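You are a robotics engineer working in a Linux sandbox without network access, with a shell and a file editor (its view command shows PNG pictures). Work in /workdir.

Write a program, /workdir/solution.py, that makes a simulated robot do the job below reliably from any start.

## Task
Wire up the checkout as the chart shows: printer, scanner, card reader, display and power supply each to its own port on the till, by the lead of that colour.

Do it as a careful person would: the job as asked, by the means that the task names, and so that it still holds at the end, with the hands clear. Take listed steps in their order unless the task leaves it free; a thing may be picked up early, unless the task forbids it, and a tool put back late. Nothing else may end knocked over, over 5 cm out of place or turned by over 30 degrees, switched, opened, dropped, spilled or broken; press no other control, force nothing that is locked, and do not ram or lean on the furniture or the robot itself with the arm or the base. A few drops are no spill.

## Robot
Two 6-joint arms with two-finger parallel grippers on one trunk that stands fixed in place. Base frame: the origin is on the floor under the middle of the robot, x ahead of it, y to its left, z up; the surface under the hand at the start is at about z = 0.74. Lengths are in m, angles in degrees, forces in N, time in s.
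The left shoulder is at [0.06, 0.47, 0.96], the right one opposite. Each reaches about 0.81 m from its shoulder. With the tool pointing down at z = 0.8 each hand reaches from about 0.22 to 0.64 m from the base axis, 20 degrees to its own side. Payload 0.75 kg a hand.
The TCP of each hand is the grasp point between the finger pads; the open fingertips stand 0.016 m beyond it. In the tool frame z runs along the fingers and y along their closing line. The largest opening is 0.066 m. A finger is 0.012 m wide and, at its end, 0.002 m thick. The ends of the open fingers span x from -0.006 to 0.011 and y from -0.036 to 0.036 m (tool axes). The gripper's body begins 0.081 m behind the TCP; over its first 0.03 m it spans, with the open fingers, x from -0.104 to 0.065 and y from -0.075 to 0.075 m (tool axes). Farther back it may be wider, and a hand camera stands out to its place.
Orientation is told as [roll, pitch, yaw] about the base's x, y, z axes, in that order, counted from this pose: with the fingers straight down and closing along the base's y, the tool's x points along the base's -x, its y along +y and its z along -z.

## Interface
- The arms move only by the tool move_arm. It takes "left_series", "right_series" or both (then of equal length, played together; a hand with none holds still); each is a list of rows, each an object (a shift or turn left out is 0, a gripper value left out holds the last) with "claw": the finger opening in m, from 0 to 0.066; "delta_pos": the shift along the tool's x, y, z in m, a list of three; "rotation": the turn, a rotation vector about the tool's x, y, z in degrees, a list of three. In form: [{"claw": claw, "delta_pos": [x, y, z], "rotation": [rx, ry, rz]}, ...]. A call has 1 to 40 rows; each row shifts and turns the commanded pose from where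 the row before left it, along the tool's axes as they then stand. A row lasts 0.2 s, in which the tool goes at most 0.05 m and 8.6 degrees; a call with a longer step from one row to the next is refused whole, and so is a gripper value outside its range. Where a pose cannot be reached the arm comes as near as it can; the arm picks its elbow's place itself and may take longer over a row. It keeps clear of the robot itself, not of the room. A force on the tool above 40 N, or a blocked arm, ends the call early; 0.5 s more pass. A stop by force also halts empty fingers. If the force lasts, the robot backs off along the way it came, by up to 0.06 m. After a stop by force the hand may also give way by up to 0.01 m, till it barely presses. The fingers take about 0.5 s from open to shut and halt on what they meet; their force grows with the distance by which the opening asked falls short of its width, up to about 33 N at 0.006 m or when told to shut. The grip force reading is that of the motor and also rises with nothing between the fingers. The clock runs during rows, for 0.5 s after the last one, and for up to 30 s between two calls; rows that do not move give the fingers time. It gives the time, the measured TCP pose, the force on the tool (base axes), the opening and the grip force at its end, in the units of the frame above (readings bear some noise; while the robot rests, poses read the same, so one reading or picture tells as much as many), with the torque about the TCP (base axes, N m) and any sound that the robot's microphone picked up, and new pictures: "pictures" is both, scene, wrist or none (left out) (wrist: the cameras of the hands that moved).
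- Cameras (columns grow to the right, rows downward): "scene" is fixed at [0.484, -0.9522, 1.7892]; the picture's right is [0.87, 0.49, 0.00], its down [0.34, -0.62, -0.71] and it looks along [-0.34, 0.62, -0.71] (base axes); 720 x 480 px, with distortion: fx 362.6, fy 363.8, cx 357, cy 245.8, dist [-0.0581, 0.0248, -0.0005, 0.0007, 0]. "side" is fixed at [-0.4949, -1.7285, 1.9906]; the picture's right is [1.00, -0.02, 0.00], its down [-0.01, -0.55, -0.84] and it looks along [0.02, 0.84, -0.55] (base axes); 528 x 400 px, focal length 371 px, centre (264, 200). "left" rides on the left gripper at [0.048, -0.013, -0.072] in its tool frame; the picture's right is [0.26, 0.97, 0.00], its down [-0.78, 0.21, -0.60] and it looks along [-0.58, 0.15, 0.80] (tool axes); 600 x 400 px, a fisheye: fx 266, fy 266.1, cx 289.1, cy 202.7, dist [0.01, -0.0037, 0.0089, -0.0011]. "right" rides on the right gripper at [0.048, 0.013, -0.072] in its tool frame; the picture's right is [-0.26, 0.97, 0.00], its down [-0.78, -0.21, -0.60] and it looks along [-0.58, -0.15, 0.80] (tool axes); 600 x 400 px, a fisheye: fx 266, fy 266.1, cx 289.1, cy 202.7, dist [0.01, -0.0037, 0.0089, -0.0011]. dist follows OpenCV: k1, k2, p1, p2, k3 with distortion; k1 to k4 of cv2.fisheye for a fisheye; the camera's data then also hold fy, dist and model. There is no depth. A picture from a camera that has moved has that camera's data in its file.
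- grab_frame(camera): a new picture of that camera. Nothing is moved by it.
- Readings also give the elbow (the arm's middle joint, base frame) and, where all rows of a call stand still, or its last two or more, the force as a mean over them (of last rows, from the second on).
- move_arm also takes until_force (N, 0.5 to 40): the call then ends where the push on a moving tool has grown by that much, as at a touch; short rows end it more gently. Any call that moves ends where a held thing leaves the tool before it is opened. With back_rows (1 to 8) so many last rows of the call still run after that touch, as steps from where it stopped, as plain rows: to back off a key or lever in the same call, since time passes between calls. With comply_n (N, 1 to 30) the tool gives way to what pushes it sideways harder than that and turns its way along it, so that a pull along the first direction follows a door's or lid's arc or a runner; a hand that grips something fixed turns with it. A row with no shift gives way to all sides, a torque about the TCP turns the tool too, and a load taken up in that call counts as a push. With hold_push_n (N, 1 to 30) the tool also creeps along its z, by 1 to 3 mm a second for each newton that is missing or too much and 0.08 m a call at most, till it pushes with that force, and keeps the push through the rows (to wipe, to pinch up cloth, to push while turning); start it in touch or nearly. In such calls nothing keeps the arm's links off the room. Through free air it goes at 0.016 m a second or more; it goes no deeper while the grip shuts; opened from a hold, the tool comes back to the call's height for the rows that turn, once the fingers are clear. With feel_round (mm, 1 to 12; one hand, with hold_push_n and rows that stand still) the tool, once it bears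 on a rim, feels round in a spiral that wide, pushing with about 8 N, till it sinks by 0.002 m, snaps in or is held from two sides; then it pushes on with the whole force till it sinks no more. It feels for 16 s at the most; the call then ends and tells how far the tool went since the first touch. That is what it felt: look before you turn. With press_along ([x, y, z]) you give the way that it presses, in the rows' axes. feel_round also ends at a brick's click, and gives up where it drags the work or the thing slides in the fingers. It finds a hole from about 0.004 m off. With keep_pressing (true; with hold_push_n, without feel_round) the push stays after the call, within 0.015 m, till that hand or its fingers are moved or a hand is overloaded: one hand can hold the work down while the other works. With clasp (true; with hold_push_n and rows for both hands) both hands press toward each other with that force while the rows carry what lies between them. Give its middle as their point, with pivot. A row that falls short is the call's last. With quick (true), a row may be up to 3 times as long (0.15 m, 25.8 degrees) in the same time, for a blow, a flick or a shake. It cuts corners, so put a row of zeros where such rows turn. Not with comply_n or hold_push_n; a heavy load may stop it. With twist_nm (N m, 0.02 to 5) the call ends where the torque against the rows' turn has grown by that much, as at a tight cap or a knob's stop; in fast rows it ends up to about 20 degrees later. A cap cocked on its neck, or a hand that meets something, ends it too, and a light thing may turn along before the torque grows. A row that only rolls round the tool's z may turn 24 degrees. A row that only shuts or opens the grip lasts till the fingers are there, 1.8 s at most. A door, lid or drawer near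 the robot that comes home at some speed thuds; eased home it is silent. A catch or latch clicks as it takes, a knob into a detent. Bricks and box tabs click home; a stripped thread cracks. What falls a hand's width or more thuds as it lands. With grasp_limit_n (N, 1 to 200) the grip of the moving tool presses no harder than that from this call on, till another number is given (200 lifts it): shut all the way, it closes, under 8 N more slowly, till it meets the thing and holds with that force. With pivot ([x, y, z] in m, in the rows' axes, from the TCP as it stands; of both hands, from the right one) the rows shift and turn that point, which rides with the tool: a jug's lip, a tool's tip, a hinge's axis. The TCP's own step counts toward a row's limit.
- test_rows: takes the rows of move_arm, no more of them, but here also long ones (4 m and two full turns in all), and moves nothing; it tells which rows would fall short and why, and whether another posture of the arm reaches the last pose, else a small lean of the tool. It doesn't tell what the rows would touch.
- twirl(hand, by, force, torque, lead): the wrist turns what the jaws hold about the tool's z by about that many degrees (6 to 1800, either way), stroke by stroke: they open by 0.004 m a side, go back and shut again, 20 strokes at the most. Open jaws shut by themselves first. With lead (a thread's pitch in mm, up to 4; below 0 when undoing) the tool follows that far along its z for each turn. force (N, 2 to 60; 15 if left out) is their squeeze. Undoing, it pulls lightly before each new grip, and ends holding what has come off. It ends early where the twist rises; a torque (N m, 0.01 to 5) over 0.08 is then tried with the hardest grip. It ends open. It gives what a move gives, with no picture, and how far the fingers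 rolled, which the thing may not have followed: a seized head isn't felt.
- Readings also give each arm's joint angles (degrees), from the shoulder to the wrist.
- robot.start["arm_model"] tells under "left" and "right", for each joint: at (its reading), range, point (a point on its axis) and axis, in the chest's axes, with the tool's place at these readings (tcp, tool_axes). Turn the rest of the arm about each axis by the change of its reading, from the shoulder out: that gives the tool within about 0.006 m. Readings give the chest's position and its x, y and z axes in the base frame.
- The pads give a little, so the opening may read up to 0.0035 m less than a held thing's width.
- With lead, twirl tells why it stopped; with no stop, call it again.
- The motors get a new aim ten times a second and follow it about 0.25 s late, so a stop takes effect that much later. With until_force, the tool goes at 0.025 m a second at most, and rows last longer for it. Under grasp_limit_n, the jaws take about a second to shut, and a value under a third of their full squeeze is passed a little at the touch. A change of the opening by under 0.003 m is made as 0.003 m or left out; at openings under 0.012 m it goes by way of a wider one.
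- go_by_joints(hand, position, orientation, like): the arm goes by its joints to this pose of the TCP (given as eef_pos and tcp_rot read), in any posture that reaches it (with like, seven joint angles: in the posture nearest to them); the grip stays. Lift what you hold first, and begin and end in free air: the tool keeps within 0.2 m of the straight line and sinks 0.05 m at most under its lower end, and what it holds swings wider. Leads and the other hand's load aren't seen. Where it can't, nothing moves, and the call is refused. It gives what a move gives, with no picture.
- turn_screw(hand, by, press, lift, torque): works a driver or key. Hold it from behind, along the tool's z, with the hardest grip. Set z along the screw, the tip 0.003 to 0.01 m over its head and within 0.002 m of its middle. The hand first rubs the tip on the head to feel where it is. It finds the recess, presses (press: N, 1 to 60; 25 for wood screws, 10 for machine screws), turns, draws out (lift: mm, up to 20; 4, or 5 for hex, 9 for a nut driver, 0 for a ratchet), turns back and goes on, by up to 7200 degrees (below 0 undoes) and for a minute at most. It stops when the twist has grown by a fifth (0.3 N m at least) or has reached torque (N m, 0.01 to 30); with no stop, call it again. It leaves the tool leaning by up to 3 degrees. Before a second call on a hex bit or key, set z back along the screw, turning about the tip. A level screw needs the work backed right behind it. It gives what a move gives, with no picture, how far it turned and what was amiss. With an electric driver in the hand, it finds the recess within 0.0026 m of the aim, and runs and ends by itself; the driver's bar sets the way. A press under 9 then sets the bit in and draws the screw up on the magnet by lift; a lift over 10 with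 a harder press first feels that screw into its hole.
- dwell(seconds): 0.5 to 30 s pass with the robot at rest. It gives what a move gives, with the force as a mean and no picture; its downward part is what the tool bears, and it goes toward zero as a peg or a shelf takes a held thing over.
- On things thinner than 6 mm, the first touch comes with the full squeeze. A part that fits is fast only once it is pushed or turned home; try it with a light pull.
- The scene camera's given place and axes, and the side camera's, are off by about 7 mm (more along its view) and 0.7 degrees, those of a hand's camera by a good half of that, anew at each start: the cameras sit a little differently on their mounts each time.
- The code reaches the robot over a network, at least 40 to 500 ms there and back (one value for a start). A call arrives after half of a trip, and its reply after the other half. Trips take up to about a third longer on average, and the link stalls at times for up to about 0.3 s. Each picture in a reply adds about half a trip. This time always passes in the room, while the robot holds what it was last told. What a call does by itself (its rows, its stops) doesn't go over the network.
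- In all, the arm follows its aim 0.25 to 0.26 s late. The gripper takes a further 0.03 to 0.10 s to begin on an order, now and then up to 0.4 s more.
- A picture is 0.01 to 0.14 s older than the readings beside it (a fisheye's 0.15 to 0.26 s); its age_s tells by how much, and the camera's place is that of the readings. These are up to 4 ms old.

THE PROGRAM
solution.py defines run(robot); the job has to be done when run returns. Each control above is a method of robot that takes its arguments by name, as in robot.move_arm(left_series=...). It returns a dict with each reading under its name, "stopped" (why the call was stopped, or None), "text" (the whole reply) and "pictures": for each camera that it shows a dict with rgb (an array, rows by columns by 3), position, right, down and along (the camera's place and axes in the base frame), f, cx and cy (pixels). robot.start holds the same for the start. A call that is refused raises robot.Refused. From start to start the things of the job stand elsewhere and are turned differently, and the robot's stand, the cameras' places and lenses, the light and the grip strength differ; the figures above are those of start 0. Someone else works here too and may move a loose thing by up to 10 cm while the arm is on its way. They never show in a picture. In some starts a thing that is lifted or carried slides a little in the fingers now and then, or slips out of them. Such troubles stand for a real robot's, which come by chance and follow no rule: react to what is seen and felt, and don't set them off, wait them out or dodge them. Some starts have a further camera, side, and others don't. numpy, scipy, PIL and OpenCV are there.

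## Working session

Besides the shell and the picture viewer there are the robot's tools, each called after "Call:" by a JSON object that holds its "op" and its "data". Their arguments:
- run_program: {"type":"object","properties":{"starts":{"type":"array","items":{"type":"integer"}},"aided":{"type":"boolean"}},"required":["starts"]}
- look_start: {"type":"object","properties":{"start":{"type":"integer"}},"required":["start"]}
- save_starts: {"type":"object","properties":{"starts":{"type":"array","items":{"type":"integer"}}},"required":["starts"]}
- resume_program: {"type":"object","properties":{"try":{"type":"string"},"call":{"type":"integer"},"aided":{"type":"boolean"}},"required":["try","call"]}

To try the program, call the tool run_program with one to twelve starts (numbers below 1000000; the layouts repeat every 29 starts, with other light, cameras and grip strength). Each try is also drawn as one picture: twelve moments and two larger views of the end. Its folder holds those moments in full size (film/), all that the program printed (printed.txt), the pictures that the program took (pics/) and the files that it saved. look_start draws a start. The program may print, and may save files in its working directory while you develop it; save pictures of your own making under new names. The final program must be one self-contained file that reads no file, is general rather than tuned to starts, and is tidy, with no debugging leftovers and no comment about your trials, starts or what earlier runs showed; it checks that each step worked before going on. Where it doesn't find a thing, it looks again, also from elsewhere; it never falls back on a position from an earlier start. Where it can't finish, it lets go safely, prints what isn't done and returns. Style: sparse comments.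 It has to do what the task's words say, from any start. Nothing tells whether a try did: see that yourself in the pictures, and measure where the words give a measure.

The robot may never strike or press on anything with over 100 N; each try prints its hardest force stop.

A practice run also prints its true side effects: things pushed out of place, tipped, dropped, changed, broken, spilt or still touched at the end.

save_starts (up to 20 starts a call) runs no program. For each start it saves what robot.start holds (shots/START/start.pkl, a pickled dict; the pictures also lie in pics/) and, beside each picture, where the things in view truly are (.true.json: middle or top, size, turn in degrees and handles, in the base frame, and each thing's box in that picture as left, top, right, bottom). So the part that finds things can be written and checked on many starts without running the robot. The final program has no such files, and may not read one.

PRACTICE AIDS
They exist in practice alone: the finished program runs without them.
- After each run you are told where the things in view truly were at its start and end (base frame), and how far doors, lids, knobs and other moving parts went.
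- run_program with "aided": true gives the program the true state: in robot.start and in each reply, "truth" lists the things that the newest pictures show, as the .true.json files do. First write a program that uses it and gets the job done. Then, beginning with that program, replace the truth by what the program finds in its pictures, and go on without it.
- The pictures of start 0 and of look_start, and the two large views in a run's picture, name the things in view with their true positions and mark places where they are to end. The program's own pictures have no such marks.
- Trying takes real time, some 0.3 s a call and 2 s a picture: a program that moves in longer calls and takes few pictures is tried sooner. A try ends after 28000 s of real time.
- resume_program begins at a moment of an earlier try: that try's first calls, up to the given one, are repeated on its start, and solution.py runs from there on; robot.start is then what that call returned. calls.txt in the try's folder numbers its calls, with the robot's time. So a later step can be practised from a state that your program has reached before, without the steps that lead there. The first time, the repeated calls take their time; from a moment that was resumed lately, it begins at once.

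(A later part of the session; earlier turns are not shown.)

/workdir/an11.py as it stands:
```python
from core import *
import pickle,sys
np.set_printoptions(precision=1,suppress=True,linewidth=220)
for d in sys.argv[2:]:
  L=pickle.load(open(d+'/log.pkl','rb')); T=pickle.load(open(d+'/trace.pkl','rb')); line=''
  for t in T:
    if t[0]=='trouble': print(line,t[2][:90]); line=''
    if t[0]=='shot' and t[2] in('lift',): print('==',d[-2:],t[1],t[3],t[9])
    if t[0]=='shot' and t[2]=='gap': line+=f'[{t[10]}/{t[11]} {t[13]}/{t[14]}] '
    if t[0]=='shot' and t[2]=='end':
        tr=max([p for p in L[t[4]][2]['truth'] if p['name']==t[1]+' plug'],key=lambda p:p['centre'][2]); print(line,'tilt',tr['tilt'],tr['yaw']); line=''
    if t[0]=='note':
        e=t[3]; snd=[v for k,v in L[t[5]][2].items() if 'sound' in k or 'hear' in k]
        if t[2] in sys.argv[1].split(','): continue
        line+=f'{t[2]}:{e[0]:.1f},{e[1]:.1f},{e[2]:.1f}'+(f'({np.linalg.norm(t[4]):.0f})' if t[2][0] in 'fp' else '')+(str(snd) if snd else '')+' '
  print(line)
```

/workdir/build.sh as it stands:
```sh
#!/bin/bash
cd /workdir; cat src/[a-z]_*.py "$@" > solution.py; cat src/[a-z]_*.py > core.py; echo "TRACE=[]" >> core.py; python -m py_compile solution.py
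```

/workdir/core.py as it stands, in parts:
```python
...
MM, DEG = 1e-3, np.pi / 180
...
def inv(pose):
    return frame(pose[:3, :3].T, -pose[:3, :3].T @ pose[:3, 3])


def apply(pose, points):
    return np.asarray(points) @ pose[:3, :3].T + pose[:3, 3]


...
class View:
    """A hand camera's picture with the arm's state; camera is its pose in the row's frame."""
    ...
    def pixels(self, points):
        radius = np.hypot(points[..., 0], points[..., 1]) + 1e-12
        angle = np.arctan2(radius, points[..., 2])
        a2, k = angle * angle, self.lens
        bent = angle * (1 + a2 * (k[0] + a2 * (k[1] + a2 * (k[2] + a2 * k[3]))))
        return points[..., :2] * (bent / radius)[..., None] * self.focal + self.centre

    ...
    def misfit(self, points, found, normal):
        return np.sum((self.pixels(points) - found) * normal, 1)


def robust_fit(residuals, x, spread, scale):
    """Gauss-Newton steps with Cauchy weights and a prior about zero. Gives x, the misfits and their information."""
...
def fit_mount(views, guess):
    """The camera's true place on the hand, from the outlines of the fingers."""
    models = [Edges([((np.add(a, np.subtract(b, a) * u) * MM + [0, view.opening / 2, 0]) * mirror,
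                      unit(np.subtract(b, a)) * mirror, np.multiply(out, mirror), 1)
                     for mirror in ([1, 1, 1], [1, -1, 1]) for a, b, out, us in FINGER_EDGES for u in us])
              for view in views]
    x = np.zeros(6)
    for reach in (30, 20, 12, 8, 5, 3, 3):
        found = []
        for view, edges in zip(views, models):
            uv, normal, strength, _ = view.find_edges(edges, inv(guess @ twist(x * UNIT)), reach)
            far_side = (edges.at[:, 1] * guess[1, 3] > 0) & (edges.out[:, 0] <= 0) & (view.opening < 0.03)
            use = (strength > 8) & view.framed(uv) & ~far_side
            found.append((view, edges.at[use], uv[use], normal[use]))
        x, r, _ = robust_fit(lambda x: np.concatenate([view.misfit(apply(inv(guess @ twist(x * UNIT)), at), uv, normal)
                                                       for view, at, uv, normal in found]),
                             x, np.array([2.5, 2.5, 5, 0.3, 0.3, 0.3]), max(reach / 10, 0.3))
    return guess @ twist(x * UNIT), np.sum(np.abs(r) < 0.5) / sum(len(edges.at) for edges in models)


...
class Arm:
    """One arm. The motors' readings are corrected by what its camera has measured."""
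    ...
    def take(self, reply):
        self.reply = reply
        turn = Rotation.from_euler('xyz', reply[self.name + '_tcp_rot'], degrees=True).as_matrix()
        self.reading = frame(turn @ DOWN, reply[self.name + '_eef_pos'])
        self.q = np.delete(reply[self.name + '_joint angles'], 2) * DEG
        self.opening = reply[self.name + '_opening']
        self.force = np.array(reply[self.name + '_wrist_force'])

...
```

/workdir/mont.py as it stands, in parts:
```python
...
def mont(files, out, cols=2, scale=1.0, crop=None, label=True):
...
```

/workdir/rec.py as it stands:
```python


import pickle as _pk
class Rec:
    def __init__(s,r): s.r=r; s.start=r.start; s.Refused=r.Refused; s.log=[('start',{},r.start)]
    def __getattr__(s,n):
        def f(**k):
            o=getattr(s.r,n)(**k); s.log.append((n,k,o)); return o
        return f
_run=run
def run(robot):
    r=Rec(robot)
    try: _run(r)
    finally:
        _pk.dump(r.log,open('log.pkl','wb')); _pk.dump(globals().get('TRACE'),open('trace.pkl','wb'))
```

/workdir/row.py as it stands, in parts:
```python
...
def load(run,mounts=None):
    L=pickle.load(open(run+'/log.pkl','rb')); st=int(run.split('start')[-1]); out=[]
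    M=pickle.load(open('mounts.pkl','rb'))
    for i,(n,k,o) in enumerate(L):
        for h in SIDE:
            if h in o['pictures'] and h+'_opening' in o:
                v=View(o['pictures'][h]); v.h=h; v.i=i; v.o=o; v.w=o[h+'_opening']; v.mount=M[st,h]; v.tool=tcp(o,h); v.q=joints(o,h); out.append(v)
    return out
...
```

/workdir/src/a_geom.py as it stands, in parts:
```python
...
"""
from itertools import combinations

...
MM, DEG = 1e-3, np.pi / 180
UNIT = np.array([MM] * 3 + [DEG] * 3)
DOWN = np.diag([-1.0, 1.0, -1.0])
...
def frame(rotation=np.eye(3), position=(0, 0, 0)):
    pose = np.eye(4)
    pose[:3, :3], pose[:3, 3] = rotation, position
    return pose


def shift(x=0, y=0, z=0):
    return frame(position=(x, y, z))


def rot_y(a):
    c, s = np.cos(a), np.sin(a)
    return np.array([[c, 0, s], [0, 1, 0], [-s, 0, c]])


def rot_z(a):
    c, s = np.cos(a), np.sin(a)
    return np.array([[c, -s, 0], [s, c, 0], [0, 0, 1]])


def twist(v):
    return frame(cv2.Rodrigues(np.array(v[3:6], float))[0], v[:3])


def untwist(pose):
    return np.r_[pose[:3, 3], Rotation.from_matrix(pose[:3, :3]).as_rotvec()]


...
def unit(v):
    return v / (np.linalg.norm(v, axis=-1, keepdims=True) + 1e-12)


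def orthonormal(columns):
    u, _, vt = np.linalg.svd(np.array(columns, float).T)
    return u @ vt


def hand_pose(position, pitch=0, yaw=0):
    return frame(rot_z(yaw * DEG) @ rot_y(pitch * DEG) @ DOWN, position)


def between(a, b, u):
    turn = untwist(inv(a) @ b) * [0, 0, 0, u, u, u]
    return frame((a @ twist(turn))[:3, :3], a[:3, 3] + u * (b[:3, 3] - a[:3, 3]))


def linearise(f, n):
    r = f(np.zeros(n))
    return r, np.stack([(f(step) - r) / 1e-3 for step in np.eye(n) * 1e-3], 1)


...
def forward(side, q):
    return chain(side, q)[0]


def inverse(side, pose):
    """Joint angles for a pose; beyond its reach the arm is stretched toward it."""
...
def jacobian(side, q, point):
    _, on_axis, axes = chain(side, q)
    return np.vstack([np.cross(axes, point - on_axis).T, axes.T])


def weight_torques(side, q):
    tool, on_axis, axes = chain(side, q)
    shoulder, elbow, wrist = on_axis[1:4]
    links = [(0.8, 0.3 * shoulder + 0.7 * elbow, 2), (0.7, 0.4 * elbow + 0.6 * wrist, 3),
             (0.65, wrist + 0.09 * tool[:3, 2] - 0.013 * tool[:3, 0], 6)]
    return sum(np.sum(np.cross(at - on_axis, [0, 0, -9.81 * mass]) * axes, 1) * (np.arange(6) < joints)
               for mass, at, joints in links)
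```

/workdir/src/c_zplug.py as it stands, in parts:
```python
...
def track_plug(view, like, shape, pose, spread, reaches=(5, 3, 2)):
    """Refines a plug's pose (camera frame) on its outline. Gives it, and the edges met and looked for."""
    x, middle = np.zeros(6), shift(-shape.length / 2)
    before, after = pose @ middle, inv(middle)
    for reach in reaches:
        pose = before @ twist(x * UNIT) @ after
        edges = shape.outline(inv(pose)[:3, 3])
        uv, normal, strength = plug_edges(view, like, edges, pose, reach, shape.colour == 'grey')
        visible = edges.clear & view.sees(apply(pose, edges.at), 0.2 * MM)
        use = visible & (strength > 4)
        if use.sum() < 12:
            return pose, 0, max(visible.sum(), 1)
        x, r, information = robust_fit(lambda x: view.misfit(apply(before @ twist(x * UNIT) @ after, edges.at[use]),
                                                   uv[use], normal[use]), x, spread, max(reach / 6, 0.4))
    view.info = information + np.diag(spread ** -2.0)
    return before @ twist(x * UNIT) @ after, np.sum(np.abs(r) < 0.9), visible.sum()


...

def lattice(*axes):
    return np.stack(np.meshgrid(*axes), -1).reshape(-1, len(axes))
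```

View /workdir/runs/011_start29/film.png

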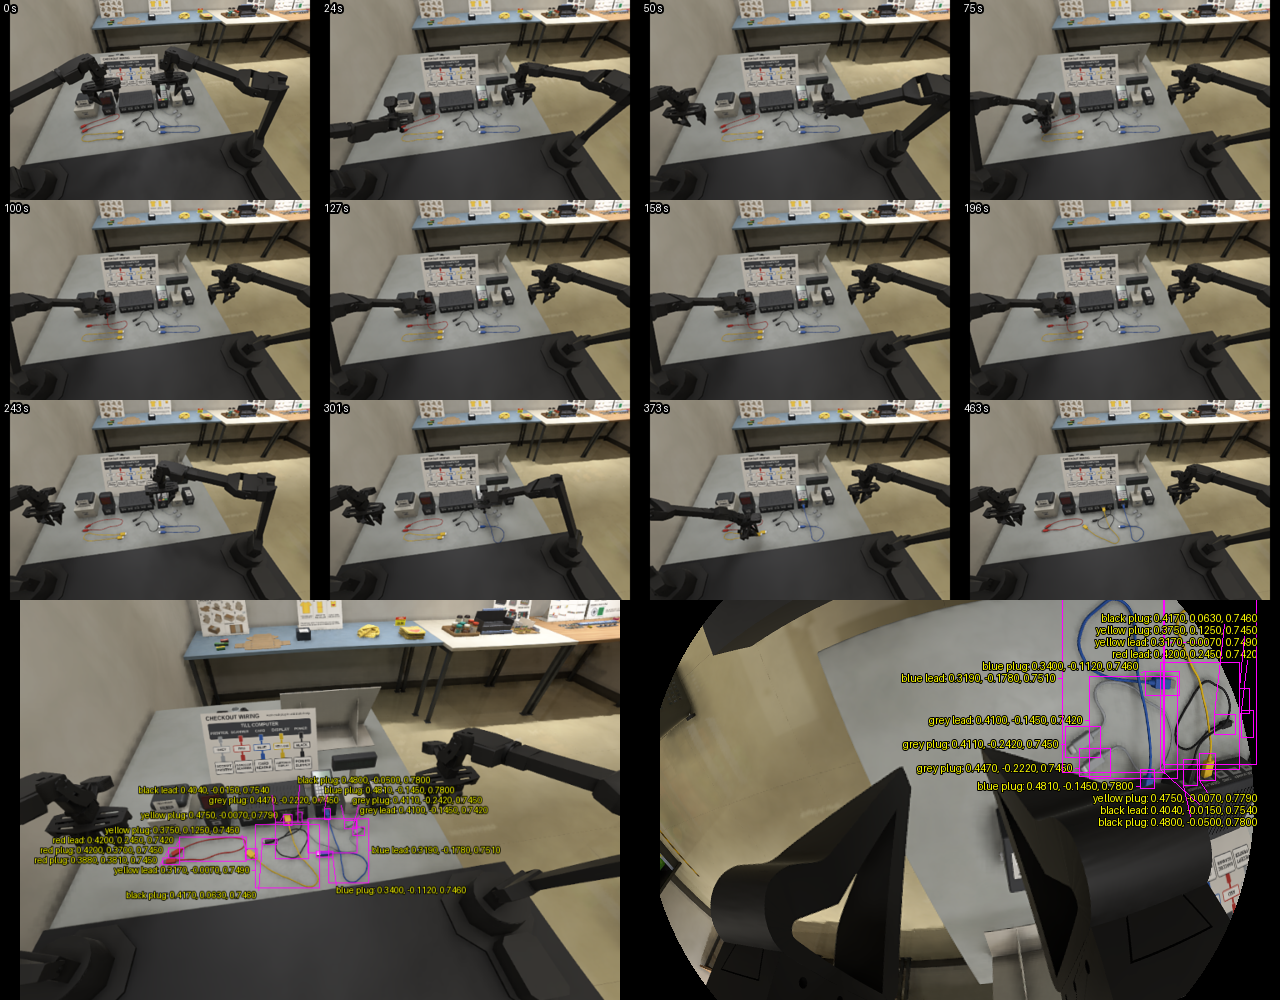

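```bash
cd /workdir && ./build.sh xlib.py x3.py rec.py && python an11.py a-18,a-15,a-12,a-9,a-6 runs/011_start29 runs/011_start41 | cut -c1-900; cat > bx.py <<'E'
from core import *
import pickle
from mont import mont
DEV=[(0,345,58,105),(0,195,35,135),(0,0,120,67),(0,-185,37,100),(0,-290,38,67),(40,-290,85,225),(0,-385,30,67)]
L=pickle.load(open('runs/011_start29/log.pkl','rb')); T=pickle.load(open('runs/011_start29/trace.pkl','rb')); cal=[t for t in T if t[0]=='cal'][0]
class R: start=L[0][2]
arms={n:Arm(R,n,s) for n,s in(('left',1),('right',-1))}
for a,c in zip(arms.values(),cal[2]): a.row=cal[1]; a.zeros,a.flange,a.mount=c
ims=[]
for i in (19,22,27,30,34,36,39,44):
    for j in range(i-1,i+3):
        if L[j][2].get('pictures'): break
    r=L[j][2]; n=list(r['pictures'])[0]; a=arms[n]; a.take(r); v=View(r['pictures'][n],a)
    im=(255*(r['pictures'][n]['rgb'][...,::-1]/255)**.6).astype(np.uint8).copy()
    for x,y,w,h in DEV:
        c=np.array([[x,y-w,0],[x,y-w,h],[x,y+w,h],[x,y+w,0]])*MM
        p=np.vstack([np.linspace(c[k],c[k+1],10) for k in range(3)])
        cv2.polylines(im,[v.pixels(apply(inv(v.camera),p)).round().astype(np.int32)],False,(0,255,0))
    ims.append(im[::-1,::-1].copy())
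mont(ims,'v/a.png',3)
E
python bx.py
```

```text
== 29 red left 1
[28/32 54/54] a-3:-2.3,-0.9,1.1 a0:0.6,0.4,-0.0 f2:1.9,0.5,-0.3(6) f4:3.5,0.1,-0.3(9) f6:4.2,-0.2,-0.3(9) f9:5.4,-0.1,-0.6(12) f12:7.4,0.1,-0.2(12) f15:10.1,-0.2,-0.4(15)['snap'] f18:10.7,-0.3,-0.7(28) f21:10.8,-0.4,-0.8(30) f24:10.7,-0.6,-0.9(33) relax:10.6,0.5,-0.7  tilt 90 -90.0
p3:10.1,0.8,-0.4(11) p6:9.5,1.1,-0.4(12) p9:8.4,1.3,-0.5(12) p12:-2.6,-5.4,-2.0(3)['pop'] [30/34 65/65] a-3:-3.5,0.8,1.5 a0:-0.1,-0.6,0.9 f2:1.2,1.0,0.5(3) f4:1.4,0.7,0.4(7) f6:2.6,0.2,0.5(9) f9:2.9,-0.1,0.6(10) f12:4.0,-0.1,0.7(13) f15:4.5,-0.2,0.6(14) f18:6.3,-0.4,0.7(16) f21:9.2,-0.6,0.7(18)['snap'] f24:9.4,-0.6,0.6(26) f27:9.4,-0.9,0.4(29) f30:9.5,-1.0,0.2(31) relax:9.4,0.7,0.5  tilt 89 -90.0
p3:9.2,0.8,0.6(10) p6:8.8,1.0,0.8(11) p9:7.0,1.1,0.5(13) p12:-9.9,-12.4,-1.9(2)['pop'] [27/34 59/59] a-3:-2.8,-0.2,-1.2 a0:-0.8,0.7,-1.8 f2:2.1,2.2,-0.9(5) f4:2.2,1.7,-1.4(10) f6:3.9,0.7,-0.8(7) f9:5.2,-0.1,-0.7(10) f12:7.1,-0.2,-0.7(15) f15:10.0,-0.3,-0.8(13)['snap'] f18:10.9,-0.6,-1.0(23) f21:11.1,-0.6,-1.1(30) f24:11.0,-0.8,-1.3(31) f27:11.1,-1.0,-1.4(32) f30:11.6,-1.0,-1.6(34) relax:11.7,0.6,-1.7  tilt 89 -90.0
p3:11.2,0.7,-1.4(15) p6:9.7,1.0,-1.3(15) p9:-2.7,-8.1,-2.4(3)['pop'] [29/35 55/55] a-3:-2.1,1.0,-0.6 a0:0.1,1.7,-0.0 f2:1.3,2.3,0.3(4) f4:1.3,2.1,0.3(9) f6:1.4,2.0,0.3(9) f9:1.3,1.9,0.1(14) f12:1.3,1.6,-0.0(15) f15:1.4,1.5,0.0(19) f18:1.5,1.4,0.0(27) f21:1.9,0.8,-0.1(25) f24:1.9,0.6,-0.2(30) f27:2.0,0.4,-0.2(35) relax:3.0,0.0,-1.2  tilt 91 -88.0
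[29/37 49/49] a-3:-3.3,-0.3,-0.6 a0:-0.1,0.6,-0.6 f2:1.4,0.4,0.2(5) f4:2.3,0.4,0.5(6) f6:3.2,0.1,0.3(8) f9:3.5,-0.1,0.3(11) f12:4.9,-0.4,0.0(13) f15:5.6,-0.5,-0.1(17) f18:6.1,-0.8,-0.1(23) f21:8.8,-0.4,-0.0(18)['snap'] f24:10.1,-1.0,-0.0(27) f27:10.4,-1.0,-0.2(34) relax:10.1,0.4,-0.1  tilt 87 -90.0
== 29 blue right 7
p3:9.9,0.6,-0.1(4) p6:9.8,0.9,-0.2(10) p9:9.7,0.9,-0.1(12) p12:7.4,0.8,0.1(13) p15:-14.1,-18.6,-3.4(2)['pop'] [28/38 115/119] a-3:-3.0,-0.1,0.7 a0:-0.8,1.6,-0.4 f2:1.1,-0.4,-0.1(6) f4:2.4,-0.1,-0.2(6) f6:4.0,-0.1,-0.2(7) f9:6.2,0.1,-0.2(11) f12:8.1,-0.3,-0.2(15) f15:11.3,-0.1,-0.1(14)['snap'] f18:12.1,0.1,-0.2(20) f21:12.2,-0.0,-0.2(27) f24:12.4,0.1,-0.3(33) f27:12.5,0.1,-0.3(34) relax:12.2,0.3,-0.3  tilt 90 -90.0
p3:11.8,0.2,0.1(13) p6:11.8,0.1,0.1(16) p9:11.6,0.0,0.1(15) p12:9.3,0.0,0.2(13) p15:-21.8,25.6,-2.5(3)['pop'] [31/37 116/119] a-3:-3.1,0.9,1.4 a0:-0.3,0.4,1.8 f2:0.0,0.4,1.9(6) f4:0.2,0.4,1.6(7) f6:1.4,-0.0,1.4(9) f9:5.0,-0.1,1.4(9) f12:5.4,-0.0,1.3(17) f15:5.7,-0.0,1.3(18) f18:6.0,-0.0,1.2(23) f21:8.3,-0.2,0.7(23) f24:11.7,-0.2,1.1(22)['snap'] f27:12.6,-0.1,0.4(33) relax:12.5,0.1,0.3  tilt 89 -90.0
p3:12.1,-0.1,0.6(10) p6:11.9,0.1,0.6(12) p9:11.8,0.0,0.7(15) p12:10.1,-0.0,0.6(14) p15:6.6,0.2,0.6(10) p18:-30.9,32.2,-4.3(3)['pop'] [30/38 115/120] a-3:-2.1,1.0,-0.5 a0:-0.4,-0.4,-1.7 f2:1.0,-0.5,-1.8(5) f4:1.7,-0.4,-1.9(7) f6:2.8,-0.4,-1.8(10) f9:4.9,-0.3,-1.7(11) f12:5.0,-0.2,-1.8(16) f15:5.2,-0.2,-1.8(24) f18:5.3,-0.3,-1.8(23) f21:5.4,-0.5,-1.8(27) f24:12.1,-0.5,-0.4(17)['snap'] f27:13.2,-0.2,-0.3(33)  stopped in row 2 (right hand): the arm was blocked; the commanded pose is now the measured
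== 29 yellow left 5
[33/38 98/115] a-3:-3.4,-0.0,-0.0 a0:-0.9,-1.0,0.6 f2:-0.6,-0.7,0.5(2) f4:0.3,-0.7,0.5(5) f6:1.0,-1.3,0.5(14) f9:1.3,-1.5,0.5(14) f12:2.1,-1.7,0.6(13) f15:3.1,-1.6,0.4(13) f18:3.4,-2.1,0.7(22)  stopped in row 2 (left hand): the arm was blocked; the commanded pose is now the measured 
== 29 black right 6
[0/25 139/149] a-3:-3.4,-1.0,-0.6 a0:-0.9,-0.8,0.1 f2:2.0,-2.2,0.1(7) f4:3.0,-0.3,-0.2(10) f6:3.9,-0.4,-0.2(10) f9:4.7,-0.2,-0.2(14) f12:5.5,-0.1,0.0(17) f15:6.0,-0.0,0.1(15) f18:7.0,-0.1,-0.1(19) f21:7.3,-0.0,-0.0(19)  stopped in row 2 (right hand): the arm was blocked; the commanded pose is now the measured

== 41 red left 1
[30/33 40/40] a-3:-2.4,-0.2,-0.2 a0:0.3,-1.4,0.9 f2:0.5,-1.9,0.7(7) f4:0.5,-1.9,0.5(11) f6:0.6,-2.1,0.1(12) f9:0.7,-2.1,0.1(16) f12:0.8,-2.1,0.1(19) f15:0.9,-2.1,0.0(21) f18:1.0,-2.2,-0.0(27) f21:1.1,-2.1,-0.0(25) f24:1.1,-2.0,-0.2(31) f27:1.1,-2.2,-0.2(34) relax:0.6,-3.1,-0.8  tilt 91 -91.0
[31/34 41/41] a-3:-3.3,-0.3,0.9 a0:-0.1,-1.0,2.4 f2:2.6,0.9,1.9(5) f4:4.3,0.2,1.9(10) f6:4.7,0.1,1.9(14) f9:5.0,0.2,1.8(16) f12:5.0,0.2,1.8(17) f15:5.2,0.3,1.8(22) f18:5.2,0.2,1.8(22) f21:6.1,0.4,1.7(24) f24:6.5,0.4,1.6(27) f27:6.8,0.5,1.7(32) f30:7.2,0.3,1.9(35) relax:7.0,0.1,2.0  tilt 81 -89.0
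p3:7.0,0.2,2.1(6) p6:6.8,0.2,2.2(6) p9:6.7,0.1,2.2(9) p12:6.6,0.0,2.2(12) p15:6.5,0.0,2.2(15) p18:6.3,0.0,2.0(17) p22:-28.0,-25.7,-4.1(1) [27/33 40/40] a-3:-3.2,-0.4,-0.3 a0:-2.7,-0.1,-0.6 f2:-0.9,2.7,-0.9(1) f4:1.7,5.5,-0.3(4) relax:1.0,3.4,-0.5  tilt 88 -90.0
[31/32 41/41] a-3:-1.6,-1.3,2.6 a0:-2.0,0.1,0.2 f2:-0.6,1.8,0.4(1) f4:1.6,5.5,-0.6(3) relax:-1.1,3.6,-3.5  tilt 90 -91.0
[29/31 42/42] a-3:-3.1,0.3,-0.4 a0:-0.2,0.2,-0.2 f2:1.8,0.7,-0.7(4) f4:3.2,0.5,-0.6(7) f6:3.8,0.7,-0.6(9) f9:4.1,0.6,-0.6(11) f12:5.5,0.7,-0.7(13) f15:6.5,0.8,-0.8(16) f18:8.2,0.9,-0.7(16) f21:10.4,0.8,-0.7(23)['snap'] f24:10.6,0.8,-0.7(28) f27:10.7,0.7,-0.8(32) f30:10.9,0.8,-0.7(37) relax:10.5,0.7,-0.6  tilt 90 -90.0
== 41 blue right 7
p3:10.0,0.7,-0.3(10) p6:9.0,0.7,-0.3(12) p9:9.0,0.7,-0.4(13) p12:8.8,0.6,-0.3(15) p15:6.8,0.6,-0.5(13) p18:-23.6,-20.3,-5.6(2)['pop'] [28/31 115/117] a-3:-4.4,-1.0,-0.4 a0:-0.4,-1.2,0.3 f2:0.5,-1.3,0.5(5) f4:1.6,-0.4,1.0(5) f6:3.1,0.1,0.8(7) f9:4.5,0.1,0.8(10) f12:6.7,0.3,0.7(17) f15:8.0,0.7,0.5(19) f18:8.9,1.1,0.3(22) f21:9.0,1.1,0.3(24) f24:9.3,1.3,0.3(26) f27:12.6,0.8,0.2(23)['snap'] f30:13.3,0.9,-0.3(36) relax:13.0,0.1,-0.4  tilt 89 -90.0
p3:12.8,-0.0,-0.2(12) p6:12.2,-0.3,-0.3(15) p9:10.5,-0.0,-0.2(15) p12:2.8,0.2,-0.4(6)['pop'] p15:-22.1,13.9,-7.6(4) [31/33 117/119] a-3:-3.6,-0.6,-0.4 a0:-0.4,0.1,1.5 f2:1.7,-0.3,1.1(4) f4:3.0,-0.2,1.5(5) f6:3.3,-0.1,1.5(7) f9:4.0,-0.1,1.2(11) f12:4.4,-0.0,1.3(12) f15:5.0,0.3,1.3(13) f18:6.0,0.3,1.6(17) f21:6.1,0.4,1.6(18) f24:6.6,0.5,1.2(24) f27:7.9,0.5,1.3(28) f30:8.0,0.6,1.3(29) relax:7.8,-0.2,1.4  tilt 86 -90.0
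p3:7.7,-0.4,1.4(10) p6:7.6,-0.4,1.2(16) p9:7.6,-0.4,1.3(19) p12:7.5,-0.7,1.3(22) p15:7.5,-0.7,1.3(22) p18:-21.6,21.4,-3.4(1) [28/32 114/116] a-3:-2.8,1.8,-0.0 a0:-1.7,-1.0,-2.4 f2:-0.4,-2.2,-2.0(2) f4:-0.5,-2.3,-2.2(6) relax:-1.2,-2.0,-2.5  tilt 90 -90.0
[31/35 127/128] a-3:-2.8,2.1,0.1 a0:-0.6,2.0,-0.7 f2:-0.6,2.2,-0.8(5) f4:-0.6,2.4,-0.8(7) f6:-0.6,2.4,-1.1(9) f9:-0.6,2.5,-1.1(11) f12:-0.6,2.6,-1.1(14) f15:-0.7,2.8,-0.8(17) f18:-0.6,2.9,-0.8(18) f21:-0.5,3.0,-0.9(23) relax:-0.7,2.4,-1.0  tilt 90 -90.0
[31/35 122/123] a-3:-3.5,0.2,-0.3 a0:-0.6,-0.3,-0.1 f2:1.0,0.1,-0.3(4) f4:1.4,0.3,-0.3(4) f6:1.7,0.3,0.3(7) f9:2.7,0.6,-0.0(8) f12:4.4,0.7,0.2(9) f15:6.4,0.7,0.1(13) f18:7.4,0.7,0.1(16) f21:10.9,0.8,0.2(17)['snap'] f24:12.4,0.9,0.1(26) f27:12.5,1.2,-0.1(32) f30:12.7,1.1,-0.2(38) relax:12.6,0.1,-0.2  tilt 90 -90.0
== 41 black right 6
p3:12.2,-0.2,0.1(14) p6:11.0,0.1,-0.0(13) p9:9.8,-0.1,0.2(13) p12:3.5,0.2,-0.4(6) p15:-19.7,14.7,-5.9(2)['pop'] [0/26 141/142] a-3:-2.5,-1.0,0.6 a0:-0.2,-1.6,-0.5 f2:1.0,-0.0,0.3(4) f4:2.0,0.4,-0.1(7) f6:4.1,0.3,-0.1(11) f9:4.5,0.4,0.1(13) f12:5.1,0.6,0.1(15) f15:5.8,0.8,0.1(17) f18:7.2,0.9,0.3(15) f21:10.0,0.9,0.3(18)['snap'] f24:10.3,1.2,0.1(29)  stopped in row 2 (right hand): the arm was blocked; the commanded pose is now the measured
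== 41 grey right 3
[33/36 104/111] a-3:-2.3,-0.7,-0.3 a0:-1.2,0.9,0.6 f2:2.1,-1.0,-0.3(2) f4:3.3,-0.3,-0.0(13) f6:4.0,0.0,-0.3(15) f9:4.5,0.4,-0.2(18) f12:4.5,0.4,-0.1(16) f15:6.0,0.3,0.3(13) f18:6.1,0.4,0.5(22)  stopped in row 2 (right hand): the arm was blocked; the commanded pose is now the measured
```

View /workdir/v/a.png

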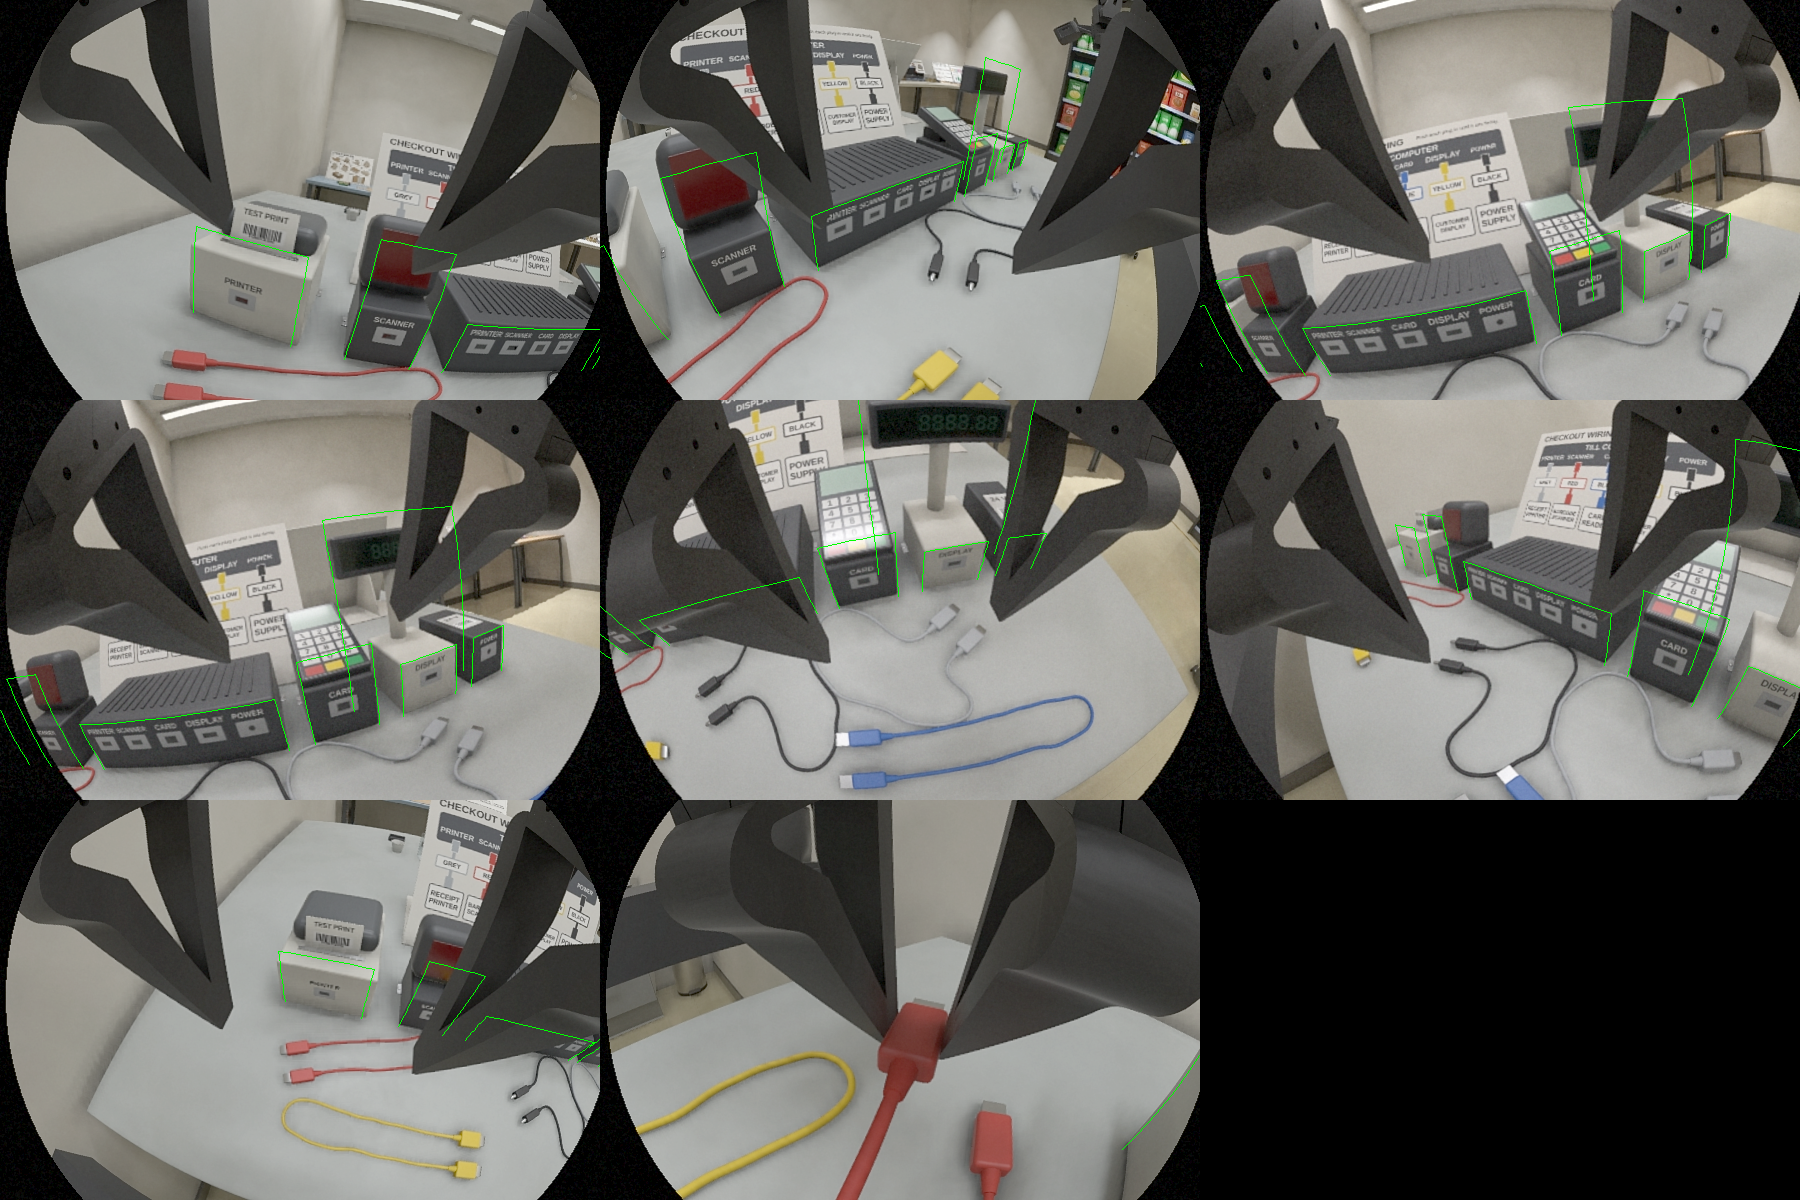

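```bash
cd /workdir && cp -r src src_v1 && python - <<'E'
import re
a=open('src/a_geom.py').read()
a=a.replace('''def rot_y(a):''','''def rot_x(a):
    c, s = np.cos(a), np.sin(a)
    return np.array([[1, 0, 0], [0, c, -s], [0, s, c]])


def rot_y(a):''')
a=a.replace('''def hand_pose(position, pitch=0, yaw=0):
    return frame(rot_z(yaw * DEG) @ rot_y(pitch * DEG) @ DOWN, position)
''','''def hand_pose(position, pitch=0, yaw=0, lean=0):
    return frame(rot_z(yaw * DEG) @ rot_x(lean * DEG) @ rot_y(pitch * DEG) @ DOWN, position)


def hand_angles(pose):
    """The pitch, yaw and lean of hand_pose."""
    return Rotation.from_matrix(pose[:3, :3] @ DOWN).as_euler('ZXY', degrees=True)[[2, 0, 1]]


def heading(pose):
    return np.arctan2(pose[1, 0], pose[0, 0]) / DEG


def wrap(degrees):
    return (degrees + 180) % 360 - 180
''')
a=a.replace('''def linearise(f, n):''','''def lattice(*axes):
    return np.stack(np.meshgrid(*axes), -1).reshape(-1, len(axes))


def linearise(f, n):''')
a=a.replace("from itertools import combinations","from collections import namedtuple\nfrom itertools import combinations, product")
open('src/a_geom.py','w').write(a)
p=open('src/c_zplug.py').read()
p=p[:p.index('\n\ndef lattice')]
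p=p.replace("    view.info = information + np.diag(spread ** -2.0)\n","")
p=p.replace('''        x, r, information = robust_fit(lambda x: view.misfit(apply(before @ twist(x * UNIT) @ after, edges.at[use]),
                                                   uv[use], normal[use]), x, spread, max(reach / 6, 0.4))''','''        x, r, _ = robust_fit(
            lambda x: view.misfit(apply(before @ twist(x * UNIT) @ after, edges.at[use]), uv[use], normal[use]),
            x, spread, max(reach / 6, 0.4))''')
open('src/c_zplug.py','w').write(p)
E
cat > src/d_arm.py <<'E'


# ---- The arms ----

COMPLIANCE = np.array([0.8, 0.17, 0.24, 0.7, 0.36, 4]) * DEG
LONGEST_LAG = 0.075

# The devices as boxes: front x, middle y, half width, height.
DEVICES = np.array([(0, 345, 57, 100), (20, 345, 50, 140), (0, 195, 34, 67), (8, 195, 35, 140), (0, 0, 119, 67),
                    (0, -185, 36, 80), (30, -185, 36, 125), (0, -290, 37, 67), (40, -290, 75, 225),
                    (0, -385, 29, 67)]) * MM
FINGER_SKIN = np.vstack([np.linspace(a, b, 6) for line in ([(-1, 2, 15), (-24, 27, -54), (-24, 42, -81)],
                                                           [(9, 2, 16), (18, 22, -30), (27, 29, -45), (19, 42, -81)])
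                         for a, b in zip(line, line[1:])]) * MM
HAND_SKIN = np.array([(30, 52, -81), (-30, 52, -81), (-65, 40, -81), (-104, 35, -81), (-104, 0, -81), (65, 30, -65)]) * MM


def clearance(pose, opening, boxes=DEVICES):
    """How far the hand stays from the boxes."""
    half = np.vstack([FINGER_SKIN + [0, opening / 2, 0], HAND_SKIN])
    x, y, z = apply(pose, np.vstack([half, half * [1, -1, 1]])).T[:, :, None]
    return np.maximum.reduce([boxes[:, 0] - x, np.abs(y - boxes[:, 1]) - boxes[:, 2], z - boxes[:, 3]]).min()


class Trouble(Exception):
    """A step did not work."""


class Arm:
    """One arm. The motors' readings are corrected by what its camera has measured."""

    def __init__(self, robot, name, side, sounds):
        self.robot, self.name, self.side, self.sounds = robot, name, side, sounds
        self.mount = frame(orthonormal([[0.2567 * side, 0.9665, 0], [-0.776, 0.2062 * side, -0.596],
                                        [-0.5761, 0.1529 * side, 0.803]]), [0.0482, -0.0129 * side, -0.0728])
        self.row = shift(0.495, 0.035, 0.74)
        self.zeros, self.flange, self.trim = np.zeros(6), np.eye(4), np.eye(4)
        self.take(robot.start)
        self.command, self.lead = self.reading, np.zeros(6)
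        self.shape = self.held = None

    def take(self, reply):
        turn = Rotation.from_euler('xyz', reply[self.name + '_tcp_rot'], degrees=True).as_matrix()
        self.reading = frame(turn @ DOWN, reply[self.name + '_eef_pos'])
        self.q = np.delete(reply[self.name + '_joint angles'], 2) * DEG
        self.opening = reply[self.name + '_opening']
        self.force = np.array(reply[self.name + '_wrist_force'])
        self.sounds += [sound for sound in ('snap', 'pop') if sound in str(reply.get('heard'))]

    def corrected(self, q, reading, zeros):
        return forward(self.side, q + zeros) @ inv(forward(self.side, q)) @ reading

    def pose(self):
        return inv(self.row) @ self.corrected(self.q, self.reading, self.zeros) @ self.flange @ self.trim

    def joints_for(self, pose):
        return inverse(self.side, self.row @ pose @ inv(self.flange @ self.trim)) - self.zeros

    def margins(self, pose):
        """The room that a pose leaves to the stretched elbow, the straight wrist and the roll's stop; 1 is plenty."""
        q = self.joints_for(pose) / DEG
        return (q[2] - 26) / 25, min((q[4] - 12) / 15, (115 - abs(q[3])) / 20), (168 - abs(q[5])) / 15

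    def ease(self, *poses):
        return min(min(1, *self.margins(pose)) for pose in poses)

    def sag(self, q):
        """How far each joint hangs off its aim, and the half width of its friction's dead band."""
        load = weight_torques(self.side, q)
        hang = load * [0, 0.165, 0.12, 0.6, 0.6, 0]
        band = np.abs(load) * [0, 0.135, 0.17, 0, 0, 0] + [0.12, 0, 0, 0.2, 0.2, 0.1]
        return hang * DEG, band * DEG

    def play(self, rows, **options):
        reply = self.robot.move_arm(**{self.name + '_series': rows}, **options)
        self.take(reply)
        if reply['stopped']:
            self.command = forward(self.side, self.q - self.sag(self.q)[0])
            raise Trouble(reply['stopped'])
        return reply

    def send(self, aims, claw=None):
        """Plays joint aims as rows; long steps are split."""
        rows = []
        for q in aims:
            target = forward(self.side, q)
            step = untwist(inv(self.command) @ target)
            parts = int(max(np.linalg.norm(step[:3]) / 0.048, np.linalg.norm(step[3:]) / (8.3 * DEG))) + 1
            for pose in [between(self.command, target, (i + 1) / parts) for i in range(parts)]:
                step, self.command = untwist(inv(self.command) @ pose), pose
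                rows.append({'delta_pos': step[:3].tolist(), 'rotation': (step[3:] / DEG).tolist()})
        if claw is not None:
            rows[0]['claw'] = float(claw)
        for first in range(0, len(rows), 40):
            self.play(rows[first:first + 40])

    def jump(self, pose):
        """Goes by the joints, through free air; this also fixes the commanded pose."""
        q = self.joints_for(pose)
        target = forward(self.side, q - self.sag(q)[0])
        angles = Rotation.from_matrix(target[:3, :3] @ DOWN).as_euler('xyz', degrees=True)
        self.take(self.robot.go_by_joints(hand=self.name, position=target[:3, 3].tolist(), orientation=angles.tolist(),
                                          like=np.insert(q / DEG, 2, 0).tolist()))
        self.command = target

    def follow(self, poses, claw=None):
        """One row to each pose, leading every joint by its friction, and then letting it rest."""
        aims, way, before = [], np.zeros(6), self.q
        for q in map(self.joints_for, poses):
            hang, band = self.sag(q)
            way = np.clip(way + (q - before) / (0.15 * DEG), -1, 1)
            aims.append(q - hang + way * band)
            before = q
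        self.send(aims + [aims[-1], q - hang], claw)

    def line(self, start, goal, step):
        gap = untwist(inv(start) @ goal)
        count = int(max(np.linalg.norm(gap[:3]) / step, np.linalg.norm(gap[3:]) / (7.5 * DEG))) + 1
        return [between(start, goal, (i + 1) / count) for i in range(count)]

    def move(self, goal, step=0.04, claw=None):
        self.follow(self.line(self.pose(), goal, step), claw)

    def spelled(self, pose):
        """Position and angles of a pose, with the yaw counted the way round that the roll joint takes."""
        q, (pitch, yaw, lean) = self.joints_for(pose), hand_angles(pose)
        rolled = self.side * (q[5] + q[3] * np.cos(q[4]) - q[0]) / DEG
        return np.r_[pose[:3, 3], pitch, rolled + wrap(yaw - rolled), lean]

    def travel(self, goal, step=0.04, claw=None):
        """Goes to goal on a way that is bent to stay in easy reach and clear of the devices."""
        first, last = self.spelled(self.pose()), self.spelled(goal)
        count = int(max(np.linalg.norm((last - first)[:3]) / step, np.linalg.norm((last - first)[3:]) / 7)) + 1
        shoulder = apply(inv(self.row), [0.06, 0.47 * self.side, 0.96])
        room = 0.012 if self.shape is None else 0.035
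        path = []
        for way in np.linspace(first, last, count + 1)[1:-1]:
            for _ in range(60):
                pose = hand_pose(way[:3], *way[3:])
                elbow, wrist, _ = self.margins(pose)
                if elbow < -0.1:
                    way[:2] += 3 * MM * unit(shoulder[:2] - way[:2])
                elif wrist < 0.1 and way[3] < 15:
                    way[3] += 1
                elif clearance(pose, max(self.opening, claw or 0)) < room:
                    way[0] -= 3 * MM
                else:
                    break
            path.append(pose)
        self.follow(path + [goal], claw)

    def pressing_aim(self, pose, point, force):
        q = self.joints_for(pose)
        torques = jacobian(self.side, q, (self.row @ pose @ point)[:3, 3])[:3].T @ self.row[:3, :3] @ force
        return q - self.sag(q)[0] + self.lead + COMPLIANCE * torques

    def advance(self, pose, point, force=(0, 0, 0)):
        """One step to pose, pressing with a point of the hand. The joints keep the lead that they have needed.

        A command far ahead of the hand counts as a blocked arm, so a hard push leans toward the arm's stiff direction.
        """
        force = np.array(force, float)
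        for _ in range(60):
            aim = self.pressing_aim(pose, point, force)
            if np.linalg.norm((forward(self.side, aim) - self.reading)[:3, 3]) < LONGEST_LAG:
                break
            force -= np.sign(force[0]) * np.array([0.1, 0.3 * self.side, 0])
        self.send([aim, aim])
        return force

    def learn(self, pose, gain):
        self.lead += gain * (self.joints_for(pose) - self.joints_for(self.pose()))

    def grip(self, claw):
        self.play([{'claw': float(claw)}])

    def look(self):
        return View(self.play([{}], pictures='wrist')['pictures'][self.name], self)


E
sed -n '/^def calibrate/,$p' src_v1/d_arm.py >> src/d_arm.py
python - <<'E'
import pickle
L=pickle.load(open('/workdir/runs/011_start29/log.pkl','rb'))
print(set(repr(r.get('heard')) for _,_,r in L)); print(set(r['stopped'] for _,_,r in L if 'stopped' in r))
print([r['text'][:300] for _,_,r in L if r.get('stopped')][0])
E
```

```text
{'None', "'snap'", "'pop'"}
{None, 'stopped in row 2 (right hand): the arm was blocked; the commanded pose is now the measured one', 'stopped in row 2 (left hand): the arm was blocked; the commanded pose is now the measured one'}
time_s: 347.0
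left_eef_pos: [0.2948, 0.4082, 0.983]
left_tcp_rot: [2.7, 2.3, -1.5]
left_wrist_force: [0.0, 0.3, -0.7]
left_moment: [-0.03, 0.02, -0.03]
left_opening: 0.0299
left_finger_force: 0.0
left_joint angles: [16.4, -17.9, 0.0, 123.7, -2.0, 77.3, 15.3]
left_elbow: [0.0259, 0.48, 1.2639]
right_
```

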